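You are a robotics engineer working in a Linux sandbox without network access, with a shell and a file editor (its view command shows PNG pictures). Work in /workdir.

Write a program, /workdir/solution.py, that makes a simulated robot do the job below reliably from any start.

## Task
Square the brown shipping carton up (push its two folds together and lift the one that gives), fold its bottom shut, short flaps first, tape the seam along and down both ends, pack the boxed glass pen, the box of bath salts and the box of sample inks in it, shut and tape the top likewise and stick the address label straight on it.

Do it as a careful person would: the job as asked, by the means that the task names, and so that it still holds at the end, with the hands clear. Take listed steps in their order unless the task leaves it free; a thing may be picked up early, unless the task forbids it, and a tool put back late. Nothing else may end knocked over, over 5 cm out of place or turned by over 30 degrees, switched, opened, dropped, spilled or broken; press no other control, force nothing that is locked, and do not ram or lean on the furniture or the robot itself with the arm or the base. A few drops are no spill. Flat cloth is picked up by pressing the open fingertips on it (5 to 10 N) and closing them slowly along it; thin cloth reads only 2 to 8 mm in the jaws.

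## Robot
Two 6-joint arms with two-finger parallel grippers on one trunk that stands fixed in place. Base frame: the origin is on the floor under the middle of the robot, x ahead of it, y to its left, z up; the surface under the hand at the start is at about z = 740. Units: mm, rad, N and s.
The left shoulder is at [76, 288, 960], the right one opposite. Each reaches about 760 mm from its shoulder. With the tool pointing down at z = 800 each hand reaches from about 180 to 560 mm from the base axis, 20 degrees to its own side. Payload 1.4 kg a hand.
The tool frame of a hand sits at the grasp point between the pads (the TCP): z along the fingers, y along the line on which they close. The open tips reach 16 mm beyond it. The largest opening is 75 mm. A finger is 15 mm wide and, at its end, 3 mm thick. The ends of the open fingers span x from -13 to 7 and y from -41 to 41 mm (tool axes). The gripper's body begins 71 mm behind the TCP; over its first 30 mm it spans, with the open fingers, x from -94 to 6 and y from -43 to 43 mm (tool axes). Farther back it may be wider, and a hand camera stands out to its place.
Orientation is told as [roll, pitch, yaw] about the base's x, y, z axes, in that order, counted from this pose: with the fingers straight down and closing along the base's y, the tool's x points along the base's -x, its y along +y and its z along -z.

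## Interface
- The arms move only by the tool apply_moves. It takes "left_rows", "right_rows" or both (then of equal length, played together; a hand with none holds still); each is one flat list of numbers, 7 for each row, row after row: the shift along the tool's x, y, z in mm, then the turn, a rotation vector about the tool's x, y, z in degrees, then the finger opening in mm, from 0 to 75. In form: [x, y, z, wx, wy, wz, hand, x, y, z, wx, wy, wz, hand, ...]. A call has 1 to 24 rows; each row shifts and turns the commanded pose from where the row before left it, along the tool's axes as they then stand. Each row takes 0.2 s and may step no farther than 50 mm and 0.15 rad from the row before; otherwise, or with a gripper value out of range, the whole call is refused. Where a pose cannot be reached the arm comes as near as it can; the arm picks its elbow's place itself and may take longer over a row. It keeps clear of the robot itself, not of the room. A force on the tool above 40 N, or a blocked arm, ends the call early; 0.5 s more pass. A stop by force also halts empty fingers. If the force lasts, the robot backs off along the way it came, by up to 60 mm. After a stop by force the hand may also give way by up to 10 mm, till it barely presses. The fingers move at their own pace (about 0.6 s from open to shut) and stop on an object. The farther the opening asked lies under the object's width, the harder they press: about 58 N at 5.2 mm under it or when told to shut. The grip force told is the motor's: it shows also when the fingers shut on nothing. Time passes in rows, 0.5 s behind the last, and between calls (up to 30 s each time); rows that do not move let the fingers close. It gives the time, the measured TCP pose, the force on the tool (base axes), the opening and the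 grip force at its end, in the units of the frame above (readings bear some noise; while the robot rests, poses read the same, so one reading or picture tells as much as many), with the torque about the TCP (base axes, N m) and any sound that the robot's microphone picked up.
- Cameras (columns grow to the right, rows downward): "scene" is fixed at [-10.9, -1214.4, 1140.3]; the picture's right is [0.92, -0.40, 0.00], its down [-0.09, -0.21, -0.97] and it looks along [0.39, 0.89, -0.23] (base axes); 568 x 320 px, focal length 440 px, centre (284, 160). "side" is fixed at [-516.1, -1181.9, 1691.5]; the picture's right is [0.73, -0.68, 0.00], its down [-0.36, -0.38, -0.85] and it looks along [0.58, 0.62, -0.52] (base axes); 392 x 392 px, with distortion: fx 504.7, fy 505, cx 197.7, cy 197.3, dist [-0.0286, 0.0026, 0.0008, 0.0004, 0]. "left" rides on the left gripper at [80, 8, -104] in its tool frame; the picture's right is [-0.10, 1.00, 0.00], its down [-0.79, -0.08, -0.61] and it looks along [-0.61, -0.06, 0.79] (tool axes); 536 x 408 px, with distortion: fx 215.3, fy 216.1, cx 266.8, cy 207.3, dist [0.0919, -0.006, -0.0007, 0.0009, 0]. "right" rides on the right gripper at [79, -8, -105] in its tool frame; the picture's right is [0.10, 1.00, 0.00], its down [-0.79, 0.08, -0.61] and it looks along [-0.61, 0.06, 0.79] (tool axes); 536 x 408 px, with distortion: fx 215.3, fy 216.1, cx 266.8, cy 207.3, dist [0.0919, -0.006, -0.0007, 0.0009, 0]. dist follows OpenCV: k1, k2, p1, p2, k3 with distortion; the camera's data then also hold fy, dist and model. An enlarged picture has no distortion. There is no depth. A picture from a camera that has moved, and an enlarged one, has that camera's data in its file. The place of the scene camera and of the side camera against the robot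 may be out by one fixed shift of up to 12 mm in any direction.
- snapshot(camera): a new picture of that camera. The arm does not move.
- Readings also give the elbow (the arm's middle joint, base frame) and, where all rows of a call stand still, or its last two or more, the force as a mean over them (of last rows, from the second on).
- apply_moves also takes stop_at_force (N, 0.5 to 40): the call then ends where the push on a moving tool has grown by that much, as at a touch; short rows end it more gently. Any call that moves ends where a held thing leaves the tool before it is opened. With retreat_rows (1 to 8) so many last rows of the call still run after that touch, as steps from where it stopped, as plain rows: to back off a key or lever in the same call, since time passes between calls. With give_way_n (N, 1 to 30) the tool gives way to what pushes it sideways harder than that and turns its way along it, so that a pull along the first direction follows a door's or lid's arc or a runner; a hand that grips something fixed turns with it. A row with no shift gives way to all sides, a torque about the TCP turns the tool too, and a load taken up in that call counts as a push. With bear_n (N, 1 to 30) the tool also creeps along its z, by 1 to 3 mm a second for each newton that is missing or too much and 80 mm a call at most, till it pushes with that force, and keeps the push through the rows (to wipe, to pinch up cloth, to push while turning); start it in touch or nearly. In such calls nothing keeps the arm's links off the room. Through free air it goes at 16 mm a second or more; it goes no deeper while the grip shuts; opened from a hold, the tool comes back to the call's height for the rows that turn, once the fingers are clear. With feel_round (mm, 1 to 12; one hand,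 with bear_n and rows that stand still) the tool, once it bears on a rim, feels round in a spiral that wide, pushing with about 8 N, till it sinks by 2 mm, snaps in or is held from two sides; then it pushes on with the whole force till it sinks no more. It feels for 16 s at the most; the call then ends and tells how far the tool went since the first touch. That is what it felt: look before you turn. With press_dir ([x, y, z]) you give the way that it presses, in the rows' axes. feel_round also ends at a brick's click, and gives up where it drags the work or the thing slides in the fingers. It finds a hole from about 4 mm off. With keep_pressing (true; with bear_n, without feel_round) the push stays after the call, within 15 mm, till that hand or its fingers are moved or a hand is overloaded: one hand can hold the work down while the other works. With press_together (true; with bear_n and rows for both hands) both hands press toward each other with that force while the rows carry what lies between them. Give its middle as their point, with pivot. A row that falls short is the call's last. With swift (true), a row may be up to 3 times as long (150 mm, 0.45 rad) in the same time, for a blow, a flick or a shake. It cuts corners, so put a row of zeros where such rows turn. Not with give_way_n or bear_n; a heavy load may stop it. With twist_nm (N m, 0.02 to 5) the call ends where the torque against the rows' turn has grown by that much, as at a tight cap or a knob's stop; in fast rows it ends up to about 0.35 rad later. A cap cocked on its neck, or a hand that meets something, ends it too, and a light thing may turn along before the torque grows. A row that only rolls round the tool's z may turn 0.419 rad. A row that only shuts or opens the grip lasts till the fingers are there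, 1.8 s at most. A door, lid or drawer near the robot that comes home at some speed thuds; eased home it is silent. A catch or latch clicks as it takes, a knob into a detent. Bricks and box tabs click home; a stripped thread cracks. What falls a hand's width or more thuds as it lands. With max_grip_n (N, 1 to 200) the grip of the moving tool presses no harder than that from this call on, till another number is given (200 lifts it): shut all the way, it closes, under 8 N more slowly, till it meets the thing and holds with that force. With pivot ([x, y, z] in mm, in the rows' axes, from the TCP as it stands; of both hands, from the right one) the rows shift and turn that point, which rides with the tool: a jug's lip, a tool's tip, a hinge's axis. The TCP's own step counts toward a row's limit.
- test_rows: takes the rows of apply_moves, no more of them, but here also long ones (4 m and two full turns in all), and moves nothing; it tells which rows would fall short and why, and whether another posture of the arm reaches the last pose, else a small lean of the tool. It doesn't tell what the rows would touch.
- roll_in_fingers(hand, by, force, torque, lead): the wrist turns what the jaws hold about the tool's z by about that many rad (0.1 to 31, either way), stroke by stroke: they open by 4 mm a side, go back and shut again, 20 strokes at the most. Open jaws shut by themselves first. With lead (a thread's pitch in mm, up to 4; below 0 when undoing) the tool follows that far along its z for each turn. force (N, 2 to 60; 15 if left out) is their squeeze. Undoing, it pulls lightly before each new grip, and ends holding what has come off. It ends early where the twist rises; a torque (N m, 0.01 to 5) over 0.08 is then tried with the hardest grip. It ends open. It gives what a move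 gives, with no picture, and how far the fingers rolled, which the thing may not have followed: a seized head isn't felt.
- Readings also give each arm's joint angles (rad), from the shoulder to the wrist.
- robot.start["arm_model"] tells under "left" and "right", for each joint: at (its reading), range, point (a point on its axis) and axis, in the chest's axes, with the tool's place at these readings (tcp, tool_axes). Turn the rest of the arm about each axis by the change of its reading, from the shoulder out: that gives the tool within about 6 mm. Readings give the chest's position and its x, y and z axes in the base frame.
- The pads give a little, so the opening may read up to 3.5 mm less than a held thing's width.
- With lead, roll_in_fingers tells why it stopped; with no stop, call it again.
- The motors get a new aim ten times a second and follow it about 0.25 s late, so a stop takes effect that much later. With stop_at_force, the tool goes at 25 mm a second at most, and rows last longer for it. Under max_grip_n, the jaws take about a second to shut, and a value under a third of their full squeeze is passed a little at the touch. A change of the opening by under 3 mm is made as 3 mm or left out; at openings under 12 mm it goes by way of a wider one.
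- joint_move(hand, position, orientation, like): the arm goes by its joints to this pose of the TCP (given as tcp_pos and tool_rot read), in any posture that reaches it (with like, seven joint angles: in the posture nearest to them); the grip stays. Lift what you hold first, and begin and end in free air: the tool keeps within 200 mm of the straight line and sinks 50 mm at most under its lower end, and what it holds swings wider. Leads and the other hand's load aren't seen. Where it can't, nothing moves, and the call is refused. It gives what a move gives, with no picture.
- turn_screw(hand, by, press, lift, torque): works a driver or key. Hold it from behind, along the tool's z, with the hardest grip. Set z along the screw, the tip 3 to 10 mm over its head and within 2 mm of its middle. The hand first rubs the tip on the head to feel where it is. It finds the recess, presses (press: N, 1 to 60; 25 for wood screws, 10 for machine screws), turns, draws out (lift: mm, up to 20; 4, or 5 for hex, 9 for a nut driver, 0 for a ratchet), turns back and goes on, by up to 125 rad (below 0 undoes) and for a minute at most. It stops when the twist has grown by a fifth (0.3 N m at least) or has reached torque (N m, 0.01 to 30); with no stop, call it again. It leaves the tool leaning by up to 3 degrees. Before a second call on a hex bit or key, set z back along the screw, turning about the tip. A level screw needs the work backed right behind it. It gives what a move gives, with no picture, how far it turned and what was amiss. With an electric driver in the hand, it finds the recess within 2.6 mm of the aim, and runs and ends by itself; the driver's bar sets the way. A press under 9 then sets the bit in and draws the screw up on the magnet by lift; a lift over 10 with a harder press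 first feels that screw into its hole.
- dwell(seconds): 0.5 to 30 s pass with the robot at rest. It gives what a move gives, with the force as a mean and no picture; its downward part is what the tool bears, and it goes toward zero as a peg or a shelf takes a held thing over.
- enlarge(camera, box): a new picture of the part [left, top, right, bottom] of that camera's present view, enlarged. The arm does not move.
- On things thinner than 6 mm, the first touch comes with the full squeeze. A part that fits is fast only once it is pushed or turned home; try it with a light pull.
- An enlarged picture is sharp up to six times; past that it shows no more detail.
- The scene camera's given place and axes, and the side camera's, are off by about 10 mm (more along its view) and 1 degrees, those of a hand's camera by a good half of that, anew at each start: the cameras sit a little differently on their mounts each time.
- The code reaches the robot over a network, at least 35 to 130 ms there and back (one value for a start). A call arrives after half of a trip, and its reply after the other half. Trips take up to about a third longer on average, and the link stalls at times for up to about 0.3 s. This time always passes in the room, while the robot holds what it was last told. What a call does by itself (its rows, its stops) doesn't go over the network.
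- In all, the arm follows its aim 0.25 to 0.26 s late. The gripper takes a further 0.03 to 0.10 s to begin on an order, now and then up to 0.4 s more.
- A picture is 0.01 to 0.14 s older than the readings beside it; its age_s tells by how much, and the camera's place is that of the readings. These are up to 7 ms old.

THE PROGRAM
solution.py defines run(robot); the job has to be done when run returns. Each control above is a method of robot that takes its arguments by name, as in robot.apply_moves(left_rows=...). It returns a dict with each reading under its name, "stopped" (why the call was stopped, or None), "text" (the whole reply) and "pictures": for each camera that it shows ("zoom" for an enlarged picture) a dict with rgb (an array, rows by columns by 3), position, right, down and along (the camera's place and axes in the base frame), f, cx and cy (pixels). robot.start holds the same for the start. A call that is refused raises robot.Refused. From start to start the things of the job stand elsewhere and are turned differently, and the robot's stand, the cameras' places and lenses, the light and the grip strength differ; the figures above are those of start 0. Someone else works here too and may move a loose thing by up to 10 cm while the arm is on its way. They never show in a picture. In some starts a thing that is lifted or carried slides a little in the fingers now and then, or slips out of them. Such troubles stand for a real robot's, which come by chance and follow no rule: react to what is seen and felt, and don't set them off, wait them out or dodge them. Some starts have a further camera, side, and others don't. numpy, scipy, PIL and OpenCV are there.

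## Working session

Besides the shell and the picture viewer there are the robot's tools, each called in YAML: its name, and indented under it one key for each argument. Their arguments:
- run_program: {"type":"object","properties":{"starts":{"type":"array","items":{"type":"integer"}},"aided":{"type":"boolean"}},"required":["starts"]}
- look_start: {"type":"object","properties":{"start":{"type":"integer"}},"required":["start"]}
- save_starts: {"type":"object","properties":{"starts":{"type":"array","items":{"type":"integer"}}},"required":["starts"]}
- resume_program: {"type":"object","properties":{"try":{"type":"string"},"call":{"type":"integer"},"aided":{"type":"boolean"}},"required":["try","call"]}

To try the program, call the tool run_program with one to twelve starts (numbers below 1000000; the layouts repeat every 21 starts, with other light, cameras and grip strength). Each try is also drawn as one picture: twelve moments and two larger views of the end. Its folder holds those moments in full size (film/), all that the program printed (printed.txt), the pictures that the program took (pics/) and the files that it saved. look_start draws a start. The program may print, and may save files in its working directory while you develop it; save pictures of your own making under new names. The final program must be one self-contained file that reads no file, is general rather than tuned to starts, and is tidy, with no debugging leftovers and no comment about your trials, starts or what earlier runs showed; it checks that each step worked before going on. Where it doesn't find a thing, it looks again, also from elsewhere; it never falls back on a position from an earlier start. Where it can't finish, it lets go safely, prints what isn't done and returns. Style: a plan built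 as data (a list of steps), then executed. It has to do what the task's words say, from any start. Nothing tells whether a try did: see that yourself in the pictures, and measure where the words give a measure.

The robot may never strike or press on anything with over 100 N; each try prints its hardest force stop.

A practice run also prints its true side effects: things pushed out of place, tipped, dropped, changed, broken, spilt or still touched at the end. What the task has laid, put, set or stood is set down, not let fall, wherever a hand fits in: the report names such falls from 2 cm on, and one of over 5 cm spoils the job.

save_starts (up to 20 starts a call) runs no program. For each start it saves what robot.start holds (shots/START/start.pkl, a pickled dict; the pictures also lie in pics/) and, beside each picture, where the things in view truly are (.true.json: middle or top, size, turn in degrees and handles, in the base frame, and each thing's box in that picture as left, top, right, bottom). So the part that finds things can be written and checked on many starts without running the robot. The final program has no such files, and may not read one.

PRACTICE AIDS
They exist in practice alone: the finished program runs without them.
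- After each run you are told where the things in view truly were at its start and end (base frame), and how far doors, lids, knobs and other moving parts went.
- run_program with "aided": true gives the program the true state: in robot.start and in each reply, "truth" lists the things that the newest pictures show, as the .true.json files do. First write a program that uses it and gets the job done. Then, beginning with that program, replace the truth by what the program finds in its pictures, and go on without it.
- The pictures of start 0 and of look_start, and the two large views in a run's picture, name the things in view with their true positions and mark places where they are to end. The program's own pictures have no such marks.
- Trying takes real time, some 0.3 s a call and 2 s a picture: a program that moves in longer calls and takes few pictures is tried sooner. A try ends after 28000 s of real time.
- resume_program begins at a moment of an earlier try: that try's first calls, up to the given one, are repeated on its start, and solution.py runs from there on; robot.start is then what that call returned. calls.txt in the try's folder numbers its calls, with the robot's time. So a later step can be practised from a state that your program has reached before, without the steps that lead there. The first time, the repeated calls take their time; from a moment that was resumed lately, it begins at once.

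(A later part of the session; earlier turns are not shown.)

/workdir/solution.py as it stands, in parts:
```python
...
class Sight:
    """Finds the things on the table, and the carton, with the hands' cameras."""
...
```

```bash
cd /workdir && cat src/carrying.py src/packing.py
```

```text
# ----------------------------------------------------------------------------------------------------------------------
# Taking things and setting them down
# ----------------------------------------------------------------------------------------------------------------------

HOVER = 60 * Z


def load_of(thing, grasp):
    return dict(held=moved(inv(grasp), thing.balls()), middle=inv(grasp)[:3, 3], weight=thing.weight, thickness=thing.width)


class Carrying:
    """Takes things and sets them down."""

    def __init__(self, rig, sight):
        self.rig, self.sight, self.loads, self.lost = rig, sight, {}, []

    def rate(self, arm, thing, frames, grasps, spare=16):
        """For each frame of the thing and each grasp, how awkward it is to take it there or to set it down."""
        tools = np.reshape(frames, (-1, 1, 4, 4)) @ np.reshape(grasps, (-1, 4, 4))
        costs, other = np.zeros(tools.shape[:2]), self.rig.other(arm)
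        scene = dict(ignore=(thing.name, "table", "arm"), grip=min(thing.width + spare, 75), touched=[TABLE_TOP, other.hand_box(PARKED[other.name], 12)])
        for above in (0 * Z, HOVER):
            qs, slack = arm.chain.inverse(pose(above) @ tools)
            free = np.full(len(qs), -1.0)
            if (slack > 0).any():
                free[slack > 0] = self.rig.clearance(arm, qs[slack > 0], **scene)
            costs += np.where(free > 2, 60 * np.maximum(0.3 - slack, 0) ** 2 + 0.01 * np.maximum(25 - free, 0) ** 2, np.inf).reshape(costs.shape)
        return costs

    def room_at(self, thing, frames):
        """For frames of a thing, how far it would be from all others; below 0 where it would not lie safely on the table."""
        balls, frames = thing.balls(), np.array(frames)
        centres = balls[:, :3] @ frames[:, :3, :3].transpose(0, 2, 1) + frames[:, None, :3, 3]
        room = np.min([(box.distance(centres) - balls[:, 3]).min(axis=1) for box in self.rig.besides(thing.name) + TRUNK], axis=0)
        return np.where(self.sight.on_table(frames[:, :3, 3], 40) & (self.sight.on_table(centres, 5).mean(axis=1) > 0.75), room, -50)

    def plan_move(self, arm, thing, grasps, grasp_costs, spots, spot_costs):
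        """The best grasp with which to take the thing to one of these spots, and that spot; or None."""
        here = self.rate(arm, thing, thing.frame, grasps)[0] + grasp_costs
        usable = np.argsort(here)[:min(np.isfinite(here).sum(), 16)]
        room, spots = self.room_at(thing, spots), np.array(spots)
        spot_costs = np.where(room > 10, spot_costs + 0.005 * np.maximum(45 - room, 0) ** 2, np.inf)
        free = np.argsort(spot_costs)[:min(np.isfinite(spot_costs).sum(), 600)]
        if not len(usable) or not len(free):
            return None
        costs = self.rate(arm, thing, spots[free], np.array(grasps)[usable]) + here[usable] + spot_costs[free, None]
        spot, grasp = np.unravel_index(costs.argmin(), costs.shape)
        return (grasps[usable[grasp]], spots[free[spot]]) if np.isfinite(costs.min()) else None

    def hover(self, arm, thing, grasp):
        """Takes the open hand over the thing, and follows it till two looks agree on where it lies."""
        rig = self.rig
        for _ in range(5):
            spare = first((spare if np.isfinite(self.rate(arm, thing, thing.frame, grasp, spare)) else None for spare in (34, 24, 16)),
                          f"the {thing.name} no longer lies as the grasp needs it")
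            rig.fingers({arm: min(thing.width + spare, 75)})
            rig.travel(arm, pose(HOVER) @ thing.frame @ grasp)
            rig.settle(arm)
            if self.sight.relook(arm, thing):
                return
        raise Trouble(f"the {thing.name} does not stay where it is seen")

    def take(self, arm, thing, grasp):
        rig = self.rig
        rig.park(rig.other(arm))
        self.hover(arm, thing, grasp)
        at, opening = thing.frame @ grasp, arm.grip
        thing.home = thing.frame if thing.home is None else thing.home
        rig.straight({arm: [shifted(at, 0.7 * HOVER), shifted(at, 12 * Z)]}, step=15)
        if rig.settle(arm):
            rig.straight({arm: at}, rows=2)
            rig.settle(arm, within=1.5)
            rig.fingers({arm: 0}, max_grip_n=thing.squeeze)
        if arm.grip or not -5 < arm.width + 1 - thing.width < 5 + 25 * abs(at[2, 1]):
            rig.fingers({arm: opening}, max_grip_n=200)
            rig.straight({arm: shifted(at, HOVER)})
            self.sight.relook(arm, thing)
            raise Trouble(f"the hand has missed the {thing.name}")
        self.hold(arm, thing, inv(thing.frame) @ arm.tool)
        thing.seen_grasp = None
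        thing.seen_grasp = self.sight.grasp_of(arm, thing)
        rig.straight({arm: shifted(at, HOVER)}, step=12)

    def hold(self, arm, thing, grasp):
        self.loads[arm], thing.grasp = thing, grasp
        self.rig.obstacles.pop(thing.name, None)
        vars(arm).update(load_of(thing, grasp))

    def regard(self, arm):
        """Looks whether the load has slid in the fingers, and tells so."""
        thing = self.loads[arm]
        seen = None if thing.seen_grasp is None else self.sight.grasp_of(arm, thing)
        if seen is None or np.less(gap(seen, thing.seen_grasp), (2.5, 1.5)).all():
            return False
        self.hold(arm, thing, thing.grasp @ inv(thing.seen_grasp) @ seen)
        thing.seen_grasp = seen
        return True

    def let_go(self, arm, spare):
        arm.unload()
        arm.relax()
        self.rig.fingers({arm: min(self.loads.pop(arm).width + spare, 75)}, max_grip_n=200)

    def set_down(self, arm, frame):
        rig, thing = self.rig, self.loads[arm]
        rig.travel(arm, pose(HOVER) @ frame @ thing.grasp)
        self.regard(arm)
        at = frame @ thing.grasp
        rig.straight({arm: [shifted(at, 0.8 * HOVER), shifted(at, 8 * Z)]}, step=15)
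        rig.settle(arm)
        rig.straight({arm: at}, {arm: -(thing.weight + 1) * Z}, rows=4, at=arm.middle)
        self.let_go(arm, 20)
        self.sight.place(thing, frame)
        rig.straight({arm: shifted(at, HOVER)}, step=15)
        self.sight.relook(arm, thing)

    def move(self, arm, thing, *choices):
        """Takes a thing to one of many spots, and tells whether it can. The choices are the arguments of plan_move."""
        plan = self.plan_move(arm, thing, *choices)
        if plan:
            self.take(arm, thing, plan[0])
            self.set_down(arm, plan[1])
        return bool(plan)

    def plan_drag(self, arm, thing, grasps, grasp_costs):
        """The way of the fingertips that drag a box by its top to where the hand can take it, or None."""
        shifts = np.mgrid[-150:61:30, -120:121:30, 0:1].reshape(3, -1).T
        frames = np.array([shifted(thing.frame, shift) for shift in shifts])
        costs = (self.rate(arm, thing, frames, grasps, 34) + grasp_costs).min(axis=1) + np.linalg.norm(shifts, axis=1) / 20
        for k in np.argsort(costs)[:np.isfinite(costs).sum()]:
            stages = [thing.frame, *line([thing.frame, frames[k]])]
            room, tops = self.room_at(thing, stages), [apply(stage, thing.size / 2 * Z) for stage in stages]
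            points = np.array([tops[0] + 25 * Z, *tops, tops[-1] + 25 * Z])
            way = room.min() >= min(room[0], 3) and self.rig.plan(arm, **fingertip_layers(points, np.tile(Z, (len(points), 1)), 40),
                                                                  grip=0, ignore=(thing.name, "arm"), room=3)
            if way:
                return way
        return None

    def drag(self, arm, thing, grasps, grasp_costs):
        rig = self.rig
        rig.park(rig.other(arm))
        self.sight.inspect(arm, thing)
        way = first([self.plan_drag(arm, thing, grasps, grasp_costs)], f"the hand cannot get at the {thing.name}")
        shift = way.poses[-1, :3, 3] - way.poses[0, :3, 3]
        rig.fingers({arm: 0})
        rig.travel(arm, way.qs[0])
        rig.settle(arm)
        rig.straight({arm: way.poses[[1, 1]]}, {arm: [0 * Z, -4 * Z]}, rows=3)
        rig.straight({arm: way.poses[2:-1]}, {arm: 2 * unit(shift + 1e-6) - 4 * Z}, step=8)
        self.sight.place(thing, shifted(thing.frame, shift))
        rig.straight({arm: way.poses[-2:]}, rows=3)
        self.sight.inspect(arm, thing)

    def recover(self):
        """Backs the hands off. Sets down what they hold where they took it, and finds what has slipped out of them."""
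        rig = self.rig
        rig.call("dwell", seconds=1)
        for arm, thing in list(self.loads.items()):
            if arm.has_lost_load():
                self.let_go(arm, 75)
                self.lost.append(thing)
                thing.frame = thing.lying(*arm.tool[:2, 3], 0)
        for arm in rig.arms:
            rig.withdraw(arm)
        for arm, thing in list(self.loads.items()):
            self.set_down(arm, thing.frame)
        while self.lost:
            self.sight.search(self.lost[0])
            self.lost.pop(0)
# ----------------------------------------------------------------------------------------------------------------------
# Packing
# ----------------------------------------------------------------------------------------------------------------------

Seat = namedtuple("Seat", "across above turned leans off_centre depth")
SEATS = {"pen": Seat(48, 0, 0, [20, 23], -4, 7), "bath salts": Seat(-15, 0, 0, [2, 4, 6], -4, 9), "inks": Seat(-15, 40, 90, [0, 4], 13, 6)}
Descent = namedtuple("Descent", "way end")


def floor_of(carton):
    """The frame on the upright carton's floor, with x along it to the robot's right."""
    return seam_of(carton) @ pose(-Z * (HEIGHT - BOARD))


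def packing_grasps(thing):
    return [box_grasp(thing, flipped, 0, 0, *SEATS[thing.name][-2:]) for flipped in (False, True)]


class Packing:
    """The right hand lowers the goods into the carton."""

    def __init__(self, rig, carrying):
        self.rig, self.carrying = rig, carrying

    def plan(self, carton, thing, grasp, give=8):
        """How the hand takes a thing down between the open flaps to its seat, or None. The flaps may give by so many mm.

        A leaning box is set on its near edge, and settles when it is let go."""
        arm, seat, floor, best = self.rig.right, SEATS[thing.name], floor_of(carton), None
        walls = [box for name, box in carton.panels().items() if name[-1] != BOTTOM]
        places, leans = np.mgrid[-45:46:7.5, -10:36:5].reshape(2, -1)
        heights = np.linspace(235, seat.above + 110, 5)
        for flip, lean in product((0, 180), seat.leans):
            end = pose([0, seat.across, seat.above + thing.size[2] / 2], rot(Z, seat.turned + flip))
            leaning = turn([0, seat.across - thing.span(end, Y) / 2, seat.above], X, lean) @ end @ grasp
            layers = [poses_of(np.column_stack([np.full(len(places), leaning[0, 3]), places, np.full(len(places), height)]),
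                               spun(X, np.radians(leans - lean)) @ leaning[:3, :3]) for height in heights]
            layers += [np.tile(shifted(leaning, above * (Z - Y * np.tan(np.radians(lean)))), (len(places), 1, 1)) for above in (44, 0)]
            with arm.supposing(**load_of(thing, grasp), link_balls=arm.link_balls + [0, 0, 0, 11]):
                way = self.rig.plan(arm, floor @ np.array(layers), lean / 12, touched=[walls] * len(layers), grip=thing.width + 6, room=-give,
                                    ignore=("carton", "table", "arm", *SEATS))
            if way and (best is None or way.cost < best.way.cost):
                best = Descent(way, floor @ end)
        return best

    def lower(self, carton, thing):
        rig, arm, no_way = self.rig, self.rig.right, f"the hand finds no way into the carton with the {thing.name}"
        rig.travel(arm, first([self.plan(carton, thing, thing.grasp, 14)], no_way).way.qs[0])
        self.carrying.regard(arm)
        way, end = first([self.plan(carton, thing, thing.grasp, 14)], no_way)
        rig.travel(arm, way.qs[0])
        rig.settle(arm)
        rig.straight({arm: [*way.poses[1:-1], blend(way.poses[-2], way.poses[-1], 0.8)]}, step=12, degrees=3)
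        self.note("lowered")
        if not rig.settle(arm):
            rig.straight({arm: way.poses[-2::-1]}, step=15, degrees=4)
            raise Trouble(f"something is in the way of the {thing.name}")
        rig.straight({arm: way.poses[-1]}, {arm: -(thing.weight + 0.5) * Z}, rows=3, at=arm.middle)
        self.carrying.let_go(arm, 10)
        thing.frame = end
        rig.straight({arm: way.poses[-2::-1]}, step=15, degrees=4)
```

```bash
cat /tmp/bash_jobs.1000/176ff16e364a/stdout
```

```text
[15] sites{1:[420,-180,3],-1:[430,-185,3],0:[320.0,-215.0,3.0]}{1:40,-1:40}{1:[315.0,-270.0,3.0],-1:[340.0,-215.0,-5.0]}[420-1803]
15 dry: robot s 0 cpu s 295
[19] sites{1:[435,-180,3],-1:[430,-185,3],0:[335.0,-215.0,3.0]}{1:40,-1:40}{1:[360.0,-300.0,-5.0],-1:[340.0,-215.0,-5.0]}[435-1803]
19 dry: robot s 0 cpu s 297
[2] sites{1:[435,-165,3],-1:[430,-170,3],0:[350.0,-245.0,3.0]}{1:33,-1:40}{1:[360.0,-240.0,11.0],-1:[355.0,-185.0,-5.0]}[435-1653]
2 dry: robot s 0 cpu s 259
[17] sites{1:[435,-150,3],-1:[430,-170,3],0:[350.0,-170.0,3.0]}{1:40,-1:40}{1:[345.0,-150.0,3.0],-1:[400.0,-170.0,11.0]}[435-1503]
17 dry: robot s 0 cpu s 110
[5] sites{1:[450,-165,3],-1:[430,-170,3],0:[410.0,-200.0,3.0]}{1:40,-1:40}{1:[420.0,-165.0,11.0],-1:[430.0,-170.0,3.0]}[450-1653]
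5 dry: robot s 0 cpu s 20
[7] sites{1:[450,-165,3],-1:[430,-170,3],0:[380.0,-200.0,-5.0]}{1:40,-1:40}{1:[405.0,-165.0,11.0],-1:[430.0,-170.0,11.0]}[450-1653]
7 dry: robot s 0 cpu s 35
[0] sites{1:[405,-165,3],-1:[415,-170,3],0:[365.0,-200.0,3.0]}{1:33,-1:33}{1:[330.0,-195.0,-5.0],-1:[415.0,-170.0,3.0]}[405-1653]
0 dry: robot s 0 cpu s 46
[10] sites{1:[450,-165,3],-1:[430,-170,3],0:[365.0,-215.0,3.0]}{1:40,-1:40}{1:[390.0,-210.0,3.0],-1:[430.0,-170.0,3.0]}[450-1653]
10 dry: robot s 0 cpu s 50
[12] sites{1:[450,-165,3],-1:[430,-170,3],0:[395.0,-200.0,-5.0]}{1:40,-1:40}{1:[405.0,-195.0,11.0],-1:[430.0,-170.0,3.0]}[450-1653]
12 dry: robot s 0 cpu s 25
[14] sites{1:[450,-165,3],-1:[430,-170,3],0:[380.0,-200.0,3.0]}{1:40,-1:40}{1:[390.0,-195.0,11.0],-1:[430.0,-170.0,3.0]}[450-1653]
14 dry: robot s 0 cpu s 37
[4] sites{1:[450,-165,3],-1:[430,-170,3],0:[410.0,-200.0,3.0]}{1:40,-1:40}{1:[390.0,-180.0,11.0],-1:[430.0,-170.0,3.0]}[450-1653]
4 dry: robot s 0 cpu s 30
[18] sites{1:[450,-165,3],-1:[430,-170,3],0:[410.0,-200.0,3.0]}{1:40,-1:40}{1:[420.0,-180.0,11.0],-1:[430.0,-170.0,3.0]}[450-1653]
18 dry: robot s 0 cpu s 22
```

```bash
cd /workdir && cat build.sh && cat src/ORDER && wc -l src/*.py && ls runs | tail -15
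```

```text
#!/bin/bash
# build.sh [extra files...]: sources + harness + extras -> solution.py ; no extras = final program
cd /workdir
python3 - "$@" <<'P'
import sys,re
parts=[open('src/'+f).read().strip('\n') for f in open('src/ORDER').read().split()]
if len(sys.argv)>1: parts+=[open(f).read().strip('\n') for f in ['dev/harness.py']+sys.argv[1:]]
s='\n\n\n'.join(parts)+'\n'
if len(sys.argv)==1: s=re.sub(r'\n *self\.note\(.*','',s)
compile(s,'solution.py','exec'); open(__import__('os').environ.get('OUT','solution.py'),'w').write(s)
P
kin.py cam.py fit.py arm.py rig.py carton.py calib.py things.py sight.py handling.py carrying.py taping.py packing.py label.py job.py
   250 src/arm.py
   151 src/calib.py
   113 src/cam.py
   171 src/carrying.py
    98 src/carton.py
   147 src/fit.py
   384 src/handling.py
   466 src/job.py
   243 src/kin.py
   100 src/label.py
    61 src/packing.py
   397 src/rig.py
   265 src/sight.py
   123 src/taping.py
    94 src/things.py
  3063 total
087_start31
087_start33
088_start30
089_start42
089_start44
089_start47
089_start57
089_start59
089_start61
090_start59
091_start59
092_start59
093_start59
094_start59
095_start59
```

```bash
cd /workdir && cat dev/aid.py && cat tools/dr.sh
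```

```text
# ---- development: logging, checkpoints, truth as a safety net ----
RESUME=None; STOP_AFTER=None; AID=True; JOB=None; PEEK=False
TK={'pen':'pen','bath salts':'bath_salts','inks':'sample_inks','tape gun':'red_tape_gun','label':'address_label'}
def carton_of(t):
    if 'c' in t: return flat(*t['c']['centre'][:2],t['c']['yaw'])
    w=t.get('c_back_wall') or t['c_right_wall']; yaw=heading(-np.array(w['axis']))-90
    T=flat(*w['pivot'][:2],yaw); return T@pose([-265 if 'c_back_wall' in t else -115,0,0])
def aided(): return bool(TAP.truth) and not globals().get('DRY') and hasattr(JOB,'G')
def tframe(th,like=None):
    t=TAP.truth.get(TK[th.name])
    if t is None: return None
    f=JOB.G@pose(t['centre'],rot(Z,t['yaw']+90*(th.name=='label')))
    if like is not None and th.name!='tape gun' and f[:3,0]@like[:3,0]<0: f=nudged(f,[0,0,180])
    return f
def brief(c): return f"{c.site.round(1).tolist()} up{c.frame[2,2]:.2f} c{c.corner:.1f} "+' '.join(str([int(round(c.flaps[w,e])) for w in WALLS]).replace(' ','') for e in (-1,1))
def _note(self,tag,*more):
    if globals().get('DRY'): return
    rig=JOB.rig; t=TAP.truth.get('address_label')
    log('  .',tag,*[np.round(np.array(m,float),1).tolist() for m in more],*[f"{a.name[0]}{apply(a.tool,TIP)-apply(a.target,TIP)}" for a in rig.arms],'|',brief(truth_carton(G=JOB.G)) if aided() else '',
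        *([t['centre'],t['yaw'],t['tilt'],t['foot_top_z']] if t and isinstance(self,Labelling) else []))
    if PEEK and tag in ('arrived','label taken','laid','pinned','dabbed','lowered'):
        for a in rig.arms: rig.look(a)
for _c in (Handling,Taping,Packing,Labelling,Job): _c.note=_note
def record(kind,**d):
    os.makedirs('cases',exist_ok=True); dump(dict(kind=kind,G=getattr(JOB,'G',None),truth=TAP.truth,others={k:v for k,v in JOB.rig.obstacles.items()},table=JOB.sight.table,**d),f'cases/{TAP.n:04d}_{kind}.pkl')
def wrap_method(cls,name):
    def deco(f):
        real=getattr(cls,name); setattr(cls,name,lambda self,*a,**k: f(real,self,*a,**k))
    return deco
@wrap_method(Sight,'find_carton')
def _(real,self,guesses,flaps=()):
    n=len(LOOKS); t0=time.process_time()
    try: c=real(self,guesses,flaps)
    except Trouble: c=None
    t=truth_carton(G=JOB.G) if aided() else None
    record('carton',looks=LOOKS[n:],guesses=guesses,flaps=flaps,found=c,true=t)
    log('  seen',c and brief(c),f'cpu{time.process_time()-t0:.0f}')
    if t is not None:
        ok=c is not None and c.up==t.up and np.abs(c.site-t.site).max()<8 and abs(c.corner-t.corner)<4 and max(abs(c.flaps[k]-t.flaps[k]) for k in t.flaps)<8
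        log('  true',brief(t),'' if ok else 'BAD')
        if c is None and AID and t.misfit<3: log('  AID'); c=t.at(t.site) if abs(t.frame[2,2]-t.up)<.02 else t
    if c is None: raise Trouble('the carton is not found')
    return c
def _against_truth(self,thing,what):
    f=tframe(thing,thing.frame) if aided() else None
    if f is None: return log('  '+what,thing.name,thing.frame[:2,3],round(heading(thing.frame[:,0])))
    d=inv(f)@thing.frame; bad=np.linalg.norm(d[:2,3])>9 or abs(heading(d[:,0]))>6
    log('  '+what,thing.name,thing.frame[:2,3],round(heading(thing.frame[:,0])),'err',d[:3,3],round(heading(d[:,0]),1),'tilt',TAP.truth[TK[thing.name]]['tilt'],'BAD'*int(bad))
@wrap_method(Sight,'search')
def _(real,self,thing,pictures=()):
    n=len(LOOKS); before=thing.frame
    try: real(self,thing,pictures)
    except Trouble:
        log('  search FAILED',thing.name)
        if not (aided() and AID): raise
        f=tframe(thing); self.place(thing,thing.lying(*f[:2,3],heading(f[:,0])))
    record('search',looks=[p.n for p in pictures]+LOOKS[n:],name=thing.name,before=before,found=thing.frame); _against_truth(self,thing,'search')
@wrap_method(Sight,'relook')
def _(real,self,arm,thing):
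    n=len(LOOKS); before=thing.frame; r=real(self,arm,thing)
    record('relook',looks=LOOKS[n:n+1],name=thing.name,before=before,found=thing.frame); _against_truth(self,thing,f'relook {int(r)}'); return r
@wrap_method(Sight,'grasp_of')
def _(real,self,arm,thing):
    n=len(LOOKS); g=real(self,arm,thing); old=thing.grasp if thing.seen_grasp is None else thing.seen_grasp; record('grasp',looks=LOOKS[n:],name=thing.name,before=old,found=g)
    t=TAP.truth.get(TK[thing.name]) if aided() else None; d=None if g is None else inv(g)@old
    log('  grasp0' if thing.seen_grasp is None else '  grasp',thing.name,*(['unseen'] if g is None else [d[:3,3],np.degrees(logm(d[:3,:3]))]),'w',arm.width,*(['true-old',apply(JOB.G,t['centre'])-(arm.tool@inv(thing.grasp))[:3,3],t['tilt']] if t else []))
    return g
@wrap_method(Sight,'taped')
def _(real,self,carton,lenient):
    n=len(LOOKS); r=real(self,carton,lenient); record('taped',looks=LOOKS[n:],carton=carton,found=r); log('  taped',r); return r
@wrap_method(Sight,'inside')
def _(real,self,arm,thing,carton):
    n=len(LOOKS); r=real(self,arm,thing,carton); record('inside',looks=LOOKS[n:],carton=carton,name=thing.name,before=thing.frame,found=r)
    f=tframe(thing) if aided() else None
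    if f is None: log('  inside',thing.name,r); return r
    d=inv(floor_of(truth_carton(G=JOB.G)))@f; log('  inside',thing.name,r,d[:3,3],round(wrap(heading(d[:,0]),180)),TAP.truth[TK[thing.name]]['tilt'])
    return r
@wrap_method(Job,'survey')
def _(real,self):
    self.G=self.calibration.carton@inv(carton_of(TAP.truth)) if TAP.truth else np.eye(4)
    log('  calib',self.calibration.place,*[a.errors[:11] for a in self.rig.arms]); real(self)
    log('  table',self.sight.table[:2,3],round(heading(self.sight.table[:,0]),1),'board',self.rig.obstacles['room'][0].frame[:2,3])
@wrap_method(Job,'choose_sites')
def _(real,self):
    real(self); log('  sites',{k:v.tolist() for k,v in self.sites.items()},self.slants,{k:v.tolist() for k,v in self.stands.items()},self.landings[TOP])
@wrap_method(Job,'labelled')
def _(real,self):
    r=real(self)
    if self.label_laid: log('  labelled',r,TAP.truth.get('address_label'))
    return r
_print0=print
def print(*a,**k):
    e=sys.exc_info()[1]
    if 'file' not in k and 'TAP' in globals(): log('PRINT',*a,*(['@','>'.join(f.name for f in traceback.extract_tb(e.__traceback__)[1:])] if e else []))
    if 'file' not in k and e is not None and not isinstance(e,Trouble) and sys._getframe(1).f_code.co_name=='work': raise e
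    _print0(*a,**k)
_work0=work
BEGUN=[None]; PATIENCE=520
@wrap_method(Rig,'call')
def _(real,self,*a,**k):
    r=real(self,*a,**k); BEGUN[0]=BEGUN[0] or TAP.time
    if TAP.time-BEGUN[0]>PATIENCE: log('IMPATIENT'); raise StopIteration
    return r
def work(job,step):
    k=(PLAN+TIDYING).index(step); log('STEP',k,step.name); BEGUN[:]=[TAP.time or None]; t0=time.process_time(); ok=_work0(job,step)
    log('  end',ok,f'cpu{time.process_time()-t0:.0f}'); job.next=k+1
    if k>=2: job.calibration.views=[]
    if ok and k>=2 and not globals().get('DRY'): checkpoint(job,f's{k+1}')
    if (not ok and STOP_ON_FAIL) or k==STOP_AFTER: raise StopIteration
    return ok
STOP_ON_FAIL=True
_run0=run; _Job0=Job.__init__
def run(robot):
    global JOB
    job=begin(robot,RESUME)
    for steps in (PLAN,TIDYING): steps[:]=[s._replace(do=getattr(Job,s.do.__name__),done=getattr(Job,s.done.__name__)) for s in steps]
    def init(self,robot):
        global JOB
        JOB=self
        if job: self.label_pressed=False; self.slants={}; self.stands={}; self.landings={}; self.attempt=0; vars(self).update(vars(job)); vars(self.carrying).setdefault('lost',[]); [vars(a).setdefault('thickness',20.) for a in self.rig.arms]
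        else: _Job0(self,robot)
    Job.__init__=init
    if job:
        _w=globals()['work']; globals()['work']=lambda j,s: (PLAN+TIDYING).index(s)<job.next or _w(j,s)
    try: _run0(TAP)
    except StopIteration: print('stopped after step',JOB.next-1)
    except Exception: print(traceback.format_exc()[-900:])
#!/bin/bash
# dr.sh N... : dry runs of the current sources, P at a time, short report
cd /workdir
OUT=/tmp/dry_solution.py ./build.sh dev/aid.py
printf "%s\n" "$@" | xargs -P ${P:-2} -I{} sh -c 'timeout 900 python3 tools/dry.py {} why > /tmp/dry_{}.txt 2>&1'
for n in "$@"; do echo "[$n] $(grep -o "sites .*" /tmp/dry/$n/log.txt | tr -d ' ')"; uniq /tmp/dry_$n.txt | tail -${T:-5} | cut -c1-170; done
```

```bash
cd /workdir
./build.sh && wc solution.py && grep -n "note\b\|open(\|truth\|pickle\|TODO\|debug" solution.py; grep -n "#" solution.py | head -60; awk 'length>130' solution.py | wc -l; cat src/kin.py
```

```text
  3076  19716 166662 solution.py
12:# ----------------------------------------------------------------------------------------------------------------------
13:# Geometry
14:# ----------------------------------------------------------------------------------------------------------------------
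246:# ----------------------------------------------------------------------------------------------------------------------
247:# Pictures, and fitting models to them
248:# ----------------------------------------------------------------------------------------------------------------------
251:        "teal": (-176, 25, 0.6)}                                  # the tint's angle, its leeway and its strength
510:# ----------------------------------------------------------------------------------------------------------------------
511:# The arms
512:# ----------------------------------------------------------------------------------------------------------------------
516:STIFFNESS = np.array([80.0, 80, 80, 10, 10, 10])                  # N m per rad
517:FRICTION = np.radians([0.28, 0.12, 0.5, 0.35, 0.45, 0.44])        # how far a moving joint trails its aim
518:BINDING = np.radians([0, 0.072, 0, 0.14, 0.2, 0])                 # and how much farther for each N m that it bears
519:PLAY = np.radians([0.11, 0.045, 0.05, 0.04, 0.03, 0.07])          # how far a link trails its motor
520:SAG = np.radians([0, 0.045, 0, 0.3, 0.3, 0.3])                    # how far a link bends beyond its motor for each N m
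522:DRIFT = np.array([[4.3, 0, -0.75], [0, -2.0, 0], [0, 0.45, 0]])   # mm by which the tool shifts per degree of the wrist's offsets
523:ERROR_SPREAD = np.r_[0.5, 0.5, 0.5, 3, 3, 3, 3, 3, 4, 0.3, 0.3, 0.7, 0.7, 0.7, 0.3, 0.3, 0.3]   # joints, base, camera mount
555:        self.adrift = False                                       # whether the robot's commanded pose may differ from the one sent
762:# ----------------------------------------------------------------------------------------------------------------------
763:# Moving and looking
764:# ----------------------------------------------------------------------------------------------------------------------
769:FADING = 0.025                                                    # the turn of a joint, in rad, after which its correction is stale
791:        self.squeeze = 0.0                                        # mm by which plans may cut into their safety margins
792:        self.wariness = 0.0                                       # mm that the robot's guard has wanted between the arms beyond them
1161:# ----------------------------------------------------------------------------------------------------------------------
1162:# The carton
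1163:# ----------------------------------------------------------------------------------------------------------------------
1261:# ----------------------------------------------------------------------------------------------------------------------
1262:# Finding the flat carton, and calibrating the arms on it
1263:# ----------------------------------------------------------------------------------------------------------------------
1414:# ----------------------------------------------------------------------------------------------------------------------
1415:# Loose things
1416:# ----------------------------------------------------------------------------------------------------------------------
1510:# ----------------------------------------------------------------------------------------------------------------------
1511:# Finding things in pictures
1512:# ----------------------------------------------------------------------------------------------------------------------
1777:# ----------------------------------------------------------------------------------------------------------------------
1778:# Handling the carton with the fingertips
1779:# ----------------------------------------------------------------------------------------------------------------------
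1791:RISE = 20                                                         # how far over their middles the upright carton's walls are clamped
1792:STEEPEST = 13                                                     # fingertips that point down farther slide on an upright wall
1833:SET = 0.6                                                         # the share of a bend that a crease keeps
2156:# ----------------------------------------------------------------------------------------------------------------------
2157:# Taking things and setting them down
2158:# ----------------------------------------------------------------------------------------------------------------------
2329:# ----------------------------------------------------------------------------------------------------------------------
2330:# Taping a seam
2331:# ----------------------------------------------------------------------------------------------------------------------
2335:DRAG = 0.9                                                        # N with which the running tape holds the gun back
2452:# ----------------------------------------------------------------------------------------------------------------------
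2453:# Packing
2454:# ----------------------------------------------------------------------------------------------------------------------
2514:# ----------------------------------------------------------------------------------------------------------------------
2515:# The label
2516:# ----------------------------------------------------------------------------------------------------------------------
2519:LABEL_SPOT = pose([-3, -30, 0])                                   # in the frame of the seam
2612:# ----------------------------------------------------------------------------------------------------------------------
2613:# The job
2614:# ----------------------------------------------------------------------------------------------------------------------
2621:SLANTS = (40, 33)                                                 # by how much the carton may be turned for taping
99
import re
from collections import namedtuple
from contextlib import contextmanager, suppress
from functools import cached_property, partial
from itertools import product, tee

import cv2
import numpy as np
from scipy.ndimage import gaussian_filter1d, map_coordinates
from scipy.spatial.transform import Rotation

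# ----------------------------------------------------------------------------------------------------------------------
# Geometry
# ----------------------------------------------------------------------------------------------------------------------

TABLE = 740.0
DOWN = np.diag([-1.0, 1.0, -1.0])
X, Y, Z = np.eye(3)
SIGNS = np.mgrid[-1:2:2, -1:2:2, -1:2:2].reshape(3, -1).T
BOX_EDGES = np.array([[corner, corner | bit] for bit in (4, 2, 1) for corner in range(8) if not corner & bit])


class Trouble(Exception):
    """A step cannot be done, or did not work."""


def first(results, what):
    """The first of these results that is not None."""
    for result in results:
        if result is not None:
            return result
    raise Trouble(what)


def unit(v):
    v = np.asarray(v, float)
    return v / np.linalg.norm(v, axis=-1, keepdims=True)


def skew(w):
    return np.array([[0, -w[2], w[1]], [w[2], 0, -w[0]], [-w[1], w[0], 0]])


def expm(w):
    angle = np.sqrt(w @ w)
    if angle < 1e-12:
        return np.eye(3)
    k = skew(w / angle)
    return np.eye(3) + np.sin(angle) * k + (1 - np.cos(angle)) * (k @ k)


def logm(r):
    w = np.array([r[2, 1] - r[1, 2], r[0, 2] - r[2, 0], r[1, 0] - r[0, 1]]) / 2
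    sine, cosine = np.sqrt(w @ w), (r[0, 0] + r[1, 1] + r[2, 2] - 1) / 2
    if cosine < -0.99:
        return Rotation.from_matrix(r).as_rotvec()
    return w * (np.arctan2(sine, cosine) / sine if sine > 1e-9 else 1.0)


def rot(axis, degrees):
    return expm(unit(axis) * np.radians(degrees))


def spun(axis, angles):
    """Rotations about one axis by many angles in rad."""
    k, angles = skew(axis), np.asarray(angles)[..., None, None]
    return np.eye(3) + np.sin(angles) * k + (1 - np.cos(angles)) * (k @ k)


def angle_about(axis, a, b):
    """The angle in rad that turns a toward b about an axis."""
    return np.arctan2(np.cross(a, b) @ axis, (a * b).sum(axis=-1) - (a @ axis) * (b @ axis))


def pose(p=(0, 0, 0), r=np.eye(3)):
    t = np.eye(4)
    t[:3, :3], t[:3, 3] = r, p
    return t


def poses_of(places, turns):
    """Many poses at once."""
    t = np.zeros(np.broadcast_shapes(np.shape(places)[:-1], np.shape(turns)[:-2]) + (4, 4))
    t[..., :3, :3], t[..., :3, 3], t[..., 3, 3] = turns, places, 1
    return t


def inv(t):
    return pose(-t[:3, :3].T @ t[:3, 3], t[:3, :3].T)


def apply(t, points):
    return np.asarray(points, float) @ t[:3, :3].T + t[:3, 3]


def axes(z, x):
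    """The rotation whose z axis is z and whose x axis is as near to x as it can be."""
    z = unit(z)
    x = unit(np.asarray(x, float) - z * np.dot(x, z))
    return np.column_stack([x, np.cross(z, x), z])


def twist(v):
    """The pose for three shifts in mm and a rotation vector in degrees."""
    return pose(v[:3], expm(np.radians(v[3:6])))


def turn(point, axis, degrees):
    """The motion about an axis through a point."""
    r = rot(axis, degrees)
    return pose(np.asarray(point, float) - r @ point, r)


def shifted(t, by):
    return pose(t[:3, 3] + by, t[:3, :3])


def flat(x, y, yaw, z=TABLE):
    return pose([x, y, z], rot(Z, yaw))


def nudged(frame, x):
    """A frame shifted along its x and y, and turned about its z by so many degrees."""
    return frame @ flat(*x[:3], 0)


def heading(v):
    return np.degrees(np.arctan2(v[1], v[0]))


def wrap(degrees, period=360):
    return (degrees + period / 2) % period - period / 2


def blend(a, b, s):
    return pose(a[:3, 3] + s * (b[:3, 3] - a[:3, 3]), a[:3, :3] @ expm(s * logm(a[:3, :3].T @ b[:3, :3])))


def gap(a, b):
    """Distance in mm and angle in degrees between two poses."""
    return np.linalg.norm(a[:3, 3] - b[:3, 3]), np.degrees(np.linalg.norm(logm(a[:3, :3].T @ b[:3, :3])))


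def line(poses, step=25.0, degrees=6.0):
    """Poses in small steps along the straight lines through the given ones, without the first."""
    result = []
    for a, b in zip(poses, poses[1:]):
        distance, angle = gap(a, b)
        n = int(max(1, np.ceil(distance / step), np.ceil(angle / degrees)))
        result += [blend(a, b, (k + 1) / n) for k in range(n)]
    return result


class Box:
    """A box about the origin of a frame."""

    def __init__(self, frame, low, high):
        low, high = np.array(low, float), np.array(high, float)
        self.frame, self.half = frame @ pose((low + high) / 2), (high - low) / 2

    def distance(self, points):
        d = np.abs((points - self.frame[:3, 3]) @ self.frame[:3, :3]) - self.half
        return np.sqrt((np.maximum(d, 0) ** 2).sum(axis=-1)) + np.minimum(d.max(axis=-1), 0)

    def corners(self):
        return apply(self.frame, SIGNS * self.half)

    def skeleton(self):
        """Points along its edges."""
        return np.linspace(*self.corners()[BOX_EDGES.T], 7).reshape(-1, 3)

    def entry(self, eye, rays):
        """After how many of their lengths rays from an eye enter the box; infinity where they miss it."""
        start, ways = (eye - self.frame[:3, 3]) @ self.frame[:3, :3], rays @ self.frame[:3, :3] + 1e-9
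        a, b = (-self.half - start) / ways, (self.half - start) / ways
        near, far = np.minimum(a, b).max(axis=-1), np.maximum(a, b).min(axis=-1)
        return np.where((near < far) & (far > 0), near, np.inf)

    def balls(self, radius):
        """Balls that fill the box, as rows of x, y, z and radius."""
        radius = min(radius, max(self.half.min(), 8.0))
        spans = [np.linspace(-1, 1, int(np.ceil(h / radius))) * (h - radius) if h > radius else [0.0] for h in self.half]
        centres = np.stack(np.meshgrid(*spans), axis=-1).reshape(-1, 3)
        return np.column_stack([apply(self.frame, centres), np.full(len(centres), radius * 1.15)])


def moved(t, balls):
    return np.column_stack([apply(t, balls[:, :3]), balls[:, 3]])


class Chain:
    """The kinematics of a six-joint arm, in the base frame."""

    def __init__(self, q0, points, spins, tool, low, high):
        self.q0, self.points, self.spins, self.tool, self.low, self.high = q0, points, spins, tool, low, high
        self.k1 = np.array([skew(a) for a in spins])
        self.k2 = self.k1 @ self.k1

    def motions(self, qs):
        """For rows of joint angles, how each link has moved from the model's posture."""
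        d = (np.atleast_2d(qs) - self.q0)[..., None, None]
        r = np.eye(3) + np.sin(d) * self.k1 + (1 - np.cos(d)) * self.k2
        t = np.zeros(r.shape[:2] + (4, 4))
        t[..., :3, :3], t[..., 3, 3] = r, 1
        t[..., :3, 3] = self.points - (r @ self.points[..., None])[..., 0]
        for j in range(1, 6):
            t[:, j] = t[:, j - 1] @ t[:, j]
        return t

    def forward(self, q):
        return self.motions(q)[0, 5] @ self.tool

    def jacobians(self, qs):
        links = self.motions(qs)
        tools = links[:, 5] @ self.tool
        x, y, z = np.moveaxis((links[..., :3, :3] @ self.spins[..., None])[..., 0], -1, 0)
        reach = tools[:, None, :3, 3] - (links[..., :3, :3] @ self.points[..., None])[..., 0] - links[..., :3, 3]
        u, v, w = np.moveaxis(reach, -1, 0)
        return tools, np.stack([y * w - z * v, z * u - x * w, x * v - y * u, x, y, z], axis=1)

    def inverse(self, goals):
        """The joint angles for many poses, and how far they keep from their limits (below 0: out of reach)."""
        p, s = self.points, self.spins
        motion = np.reshape(goals, (-1, 4, 4)) @ inv(self.tool)
        wrist = p[5] + s[5] * np.dot(p[4] - p[5], s[5])
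        place = motion[:, :3, :3] @ wrist + motion[:, :3, 3] - p[0]
        swing = angle_about(s[0], wrist - p[0], place)
        back = spun(s[0], -swing)
        place, spin = (back @ place[..., None])[..., 0] + p[0], back @ motion[:, :3, :3]
        way, hand = spin @ s[5], np.sign(np.cross(s[4], s[5]) @ s[1])
        bend = np.arcsin(np.clip(hand * way @ s[1], -1, 1)) - np.arcsin(hand * s[5] @ s[1])
        pitch = angle_about(s[1], s[5], way)
        roll = angle_about(s[5], s[4], spun(s[4], -bend) @ spun(s[1], -pitch) @ spin @ s[4])
        span = place - spun(s[1], pitch) @ (wrist - p[3]) - p[1]
        upper, lower = p[2] - p[1], p[3] - p[2]
        cosine = ((span ** 2).sum(axis=1) - upper @ upper - lower @ lower) / 2 / np.sqrt((upper @ upper) * (lower @ lower))
        crook = angle_about(s[1], upper, lower)
        elbow = np.sign(crook) * np.arccos(np.clip(cosine, -1, 1)) - crook
        lift = angle_about(s[1], upper + spun(s[1], elbow) @ lower, span)
        qs = self.q0 + np.column_stack([swing, lift, elbow * np.sign(s[2] @ s[1]),
                                        (pitch - lift - elbow) * np.sign(s[3] @ s[1]), bend, roll])
        qs = wrap(qs, 2 * np.pi)
        return qs, np.minimum(qs - self.low, self.high - qs).min(axis=1)
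```

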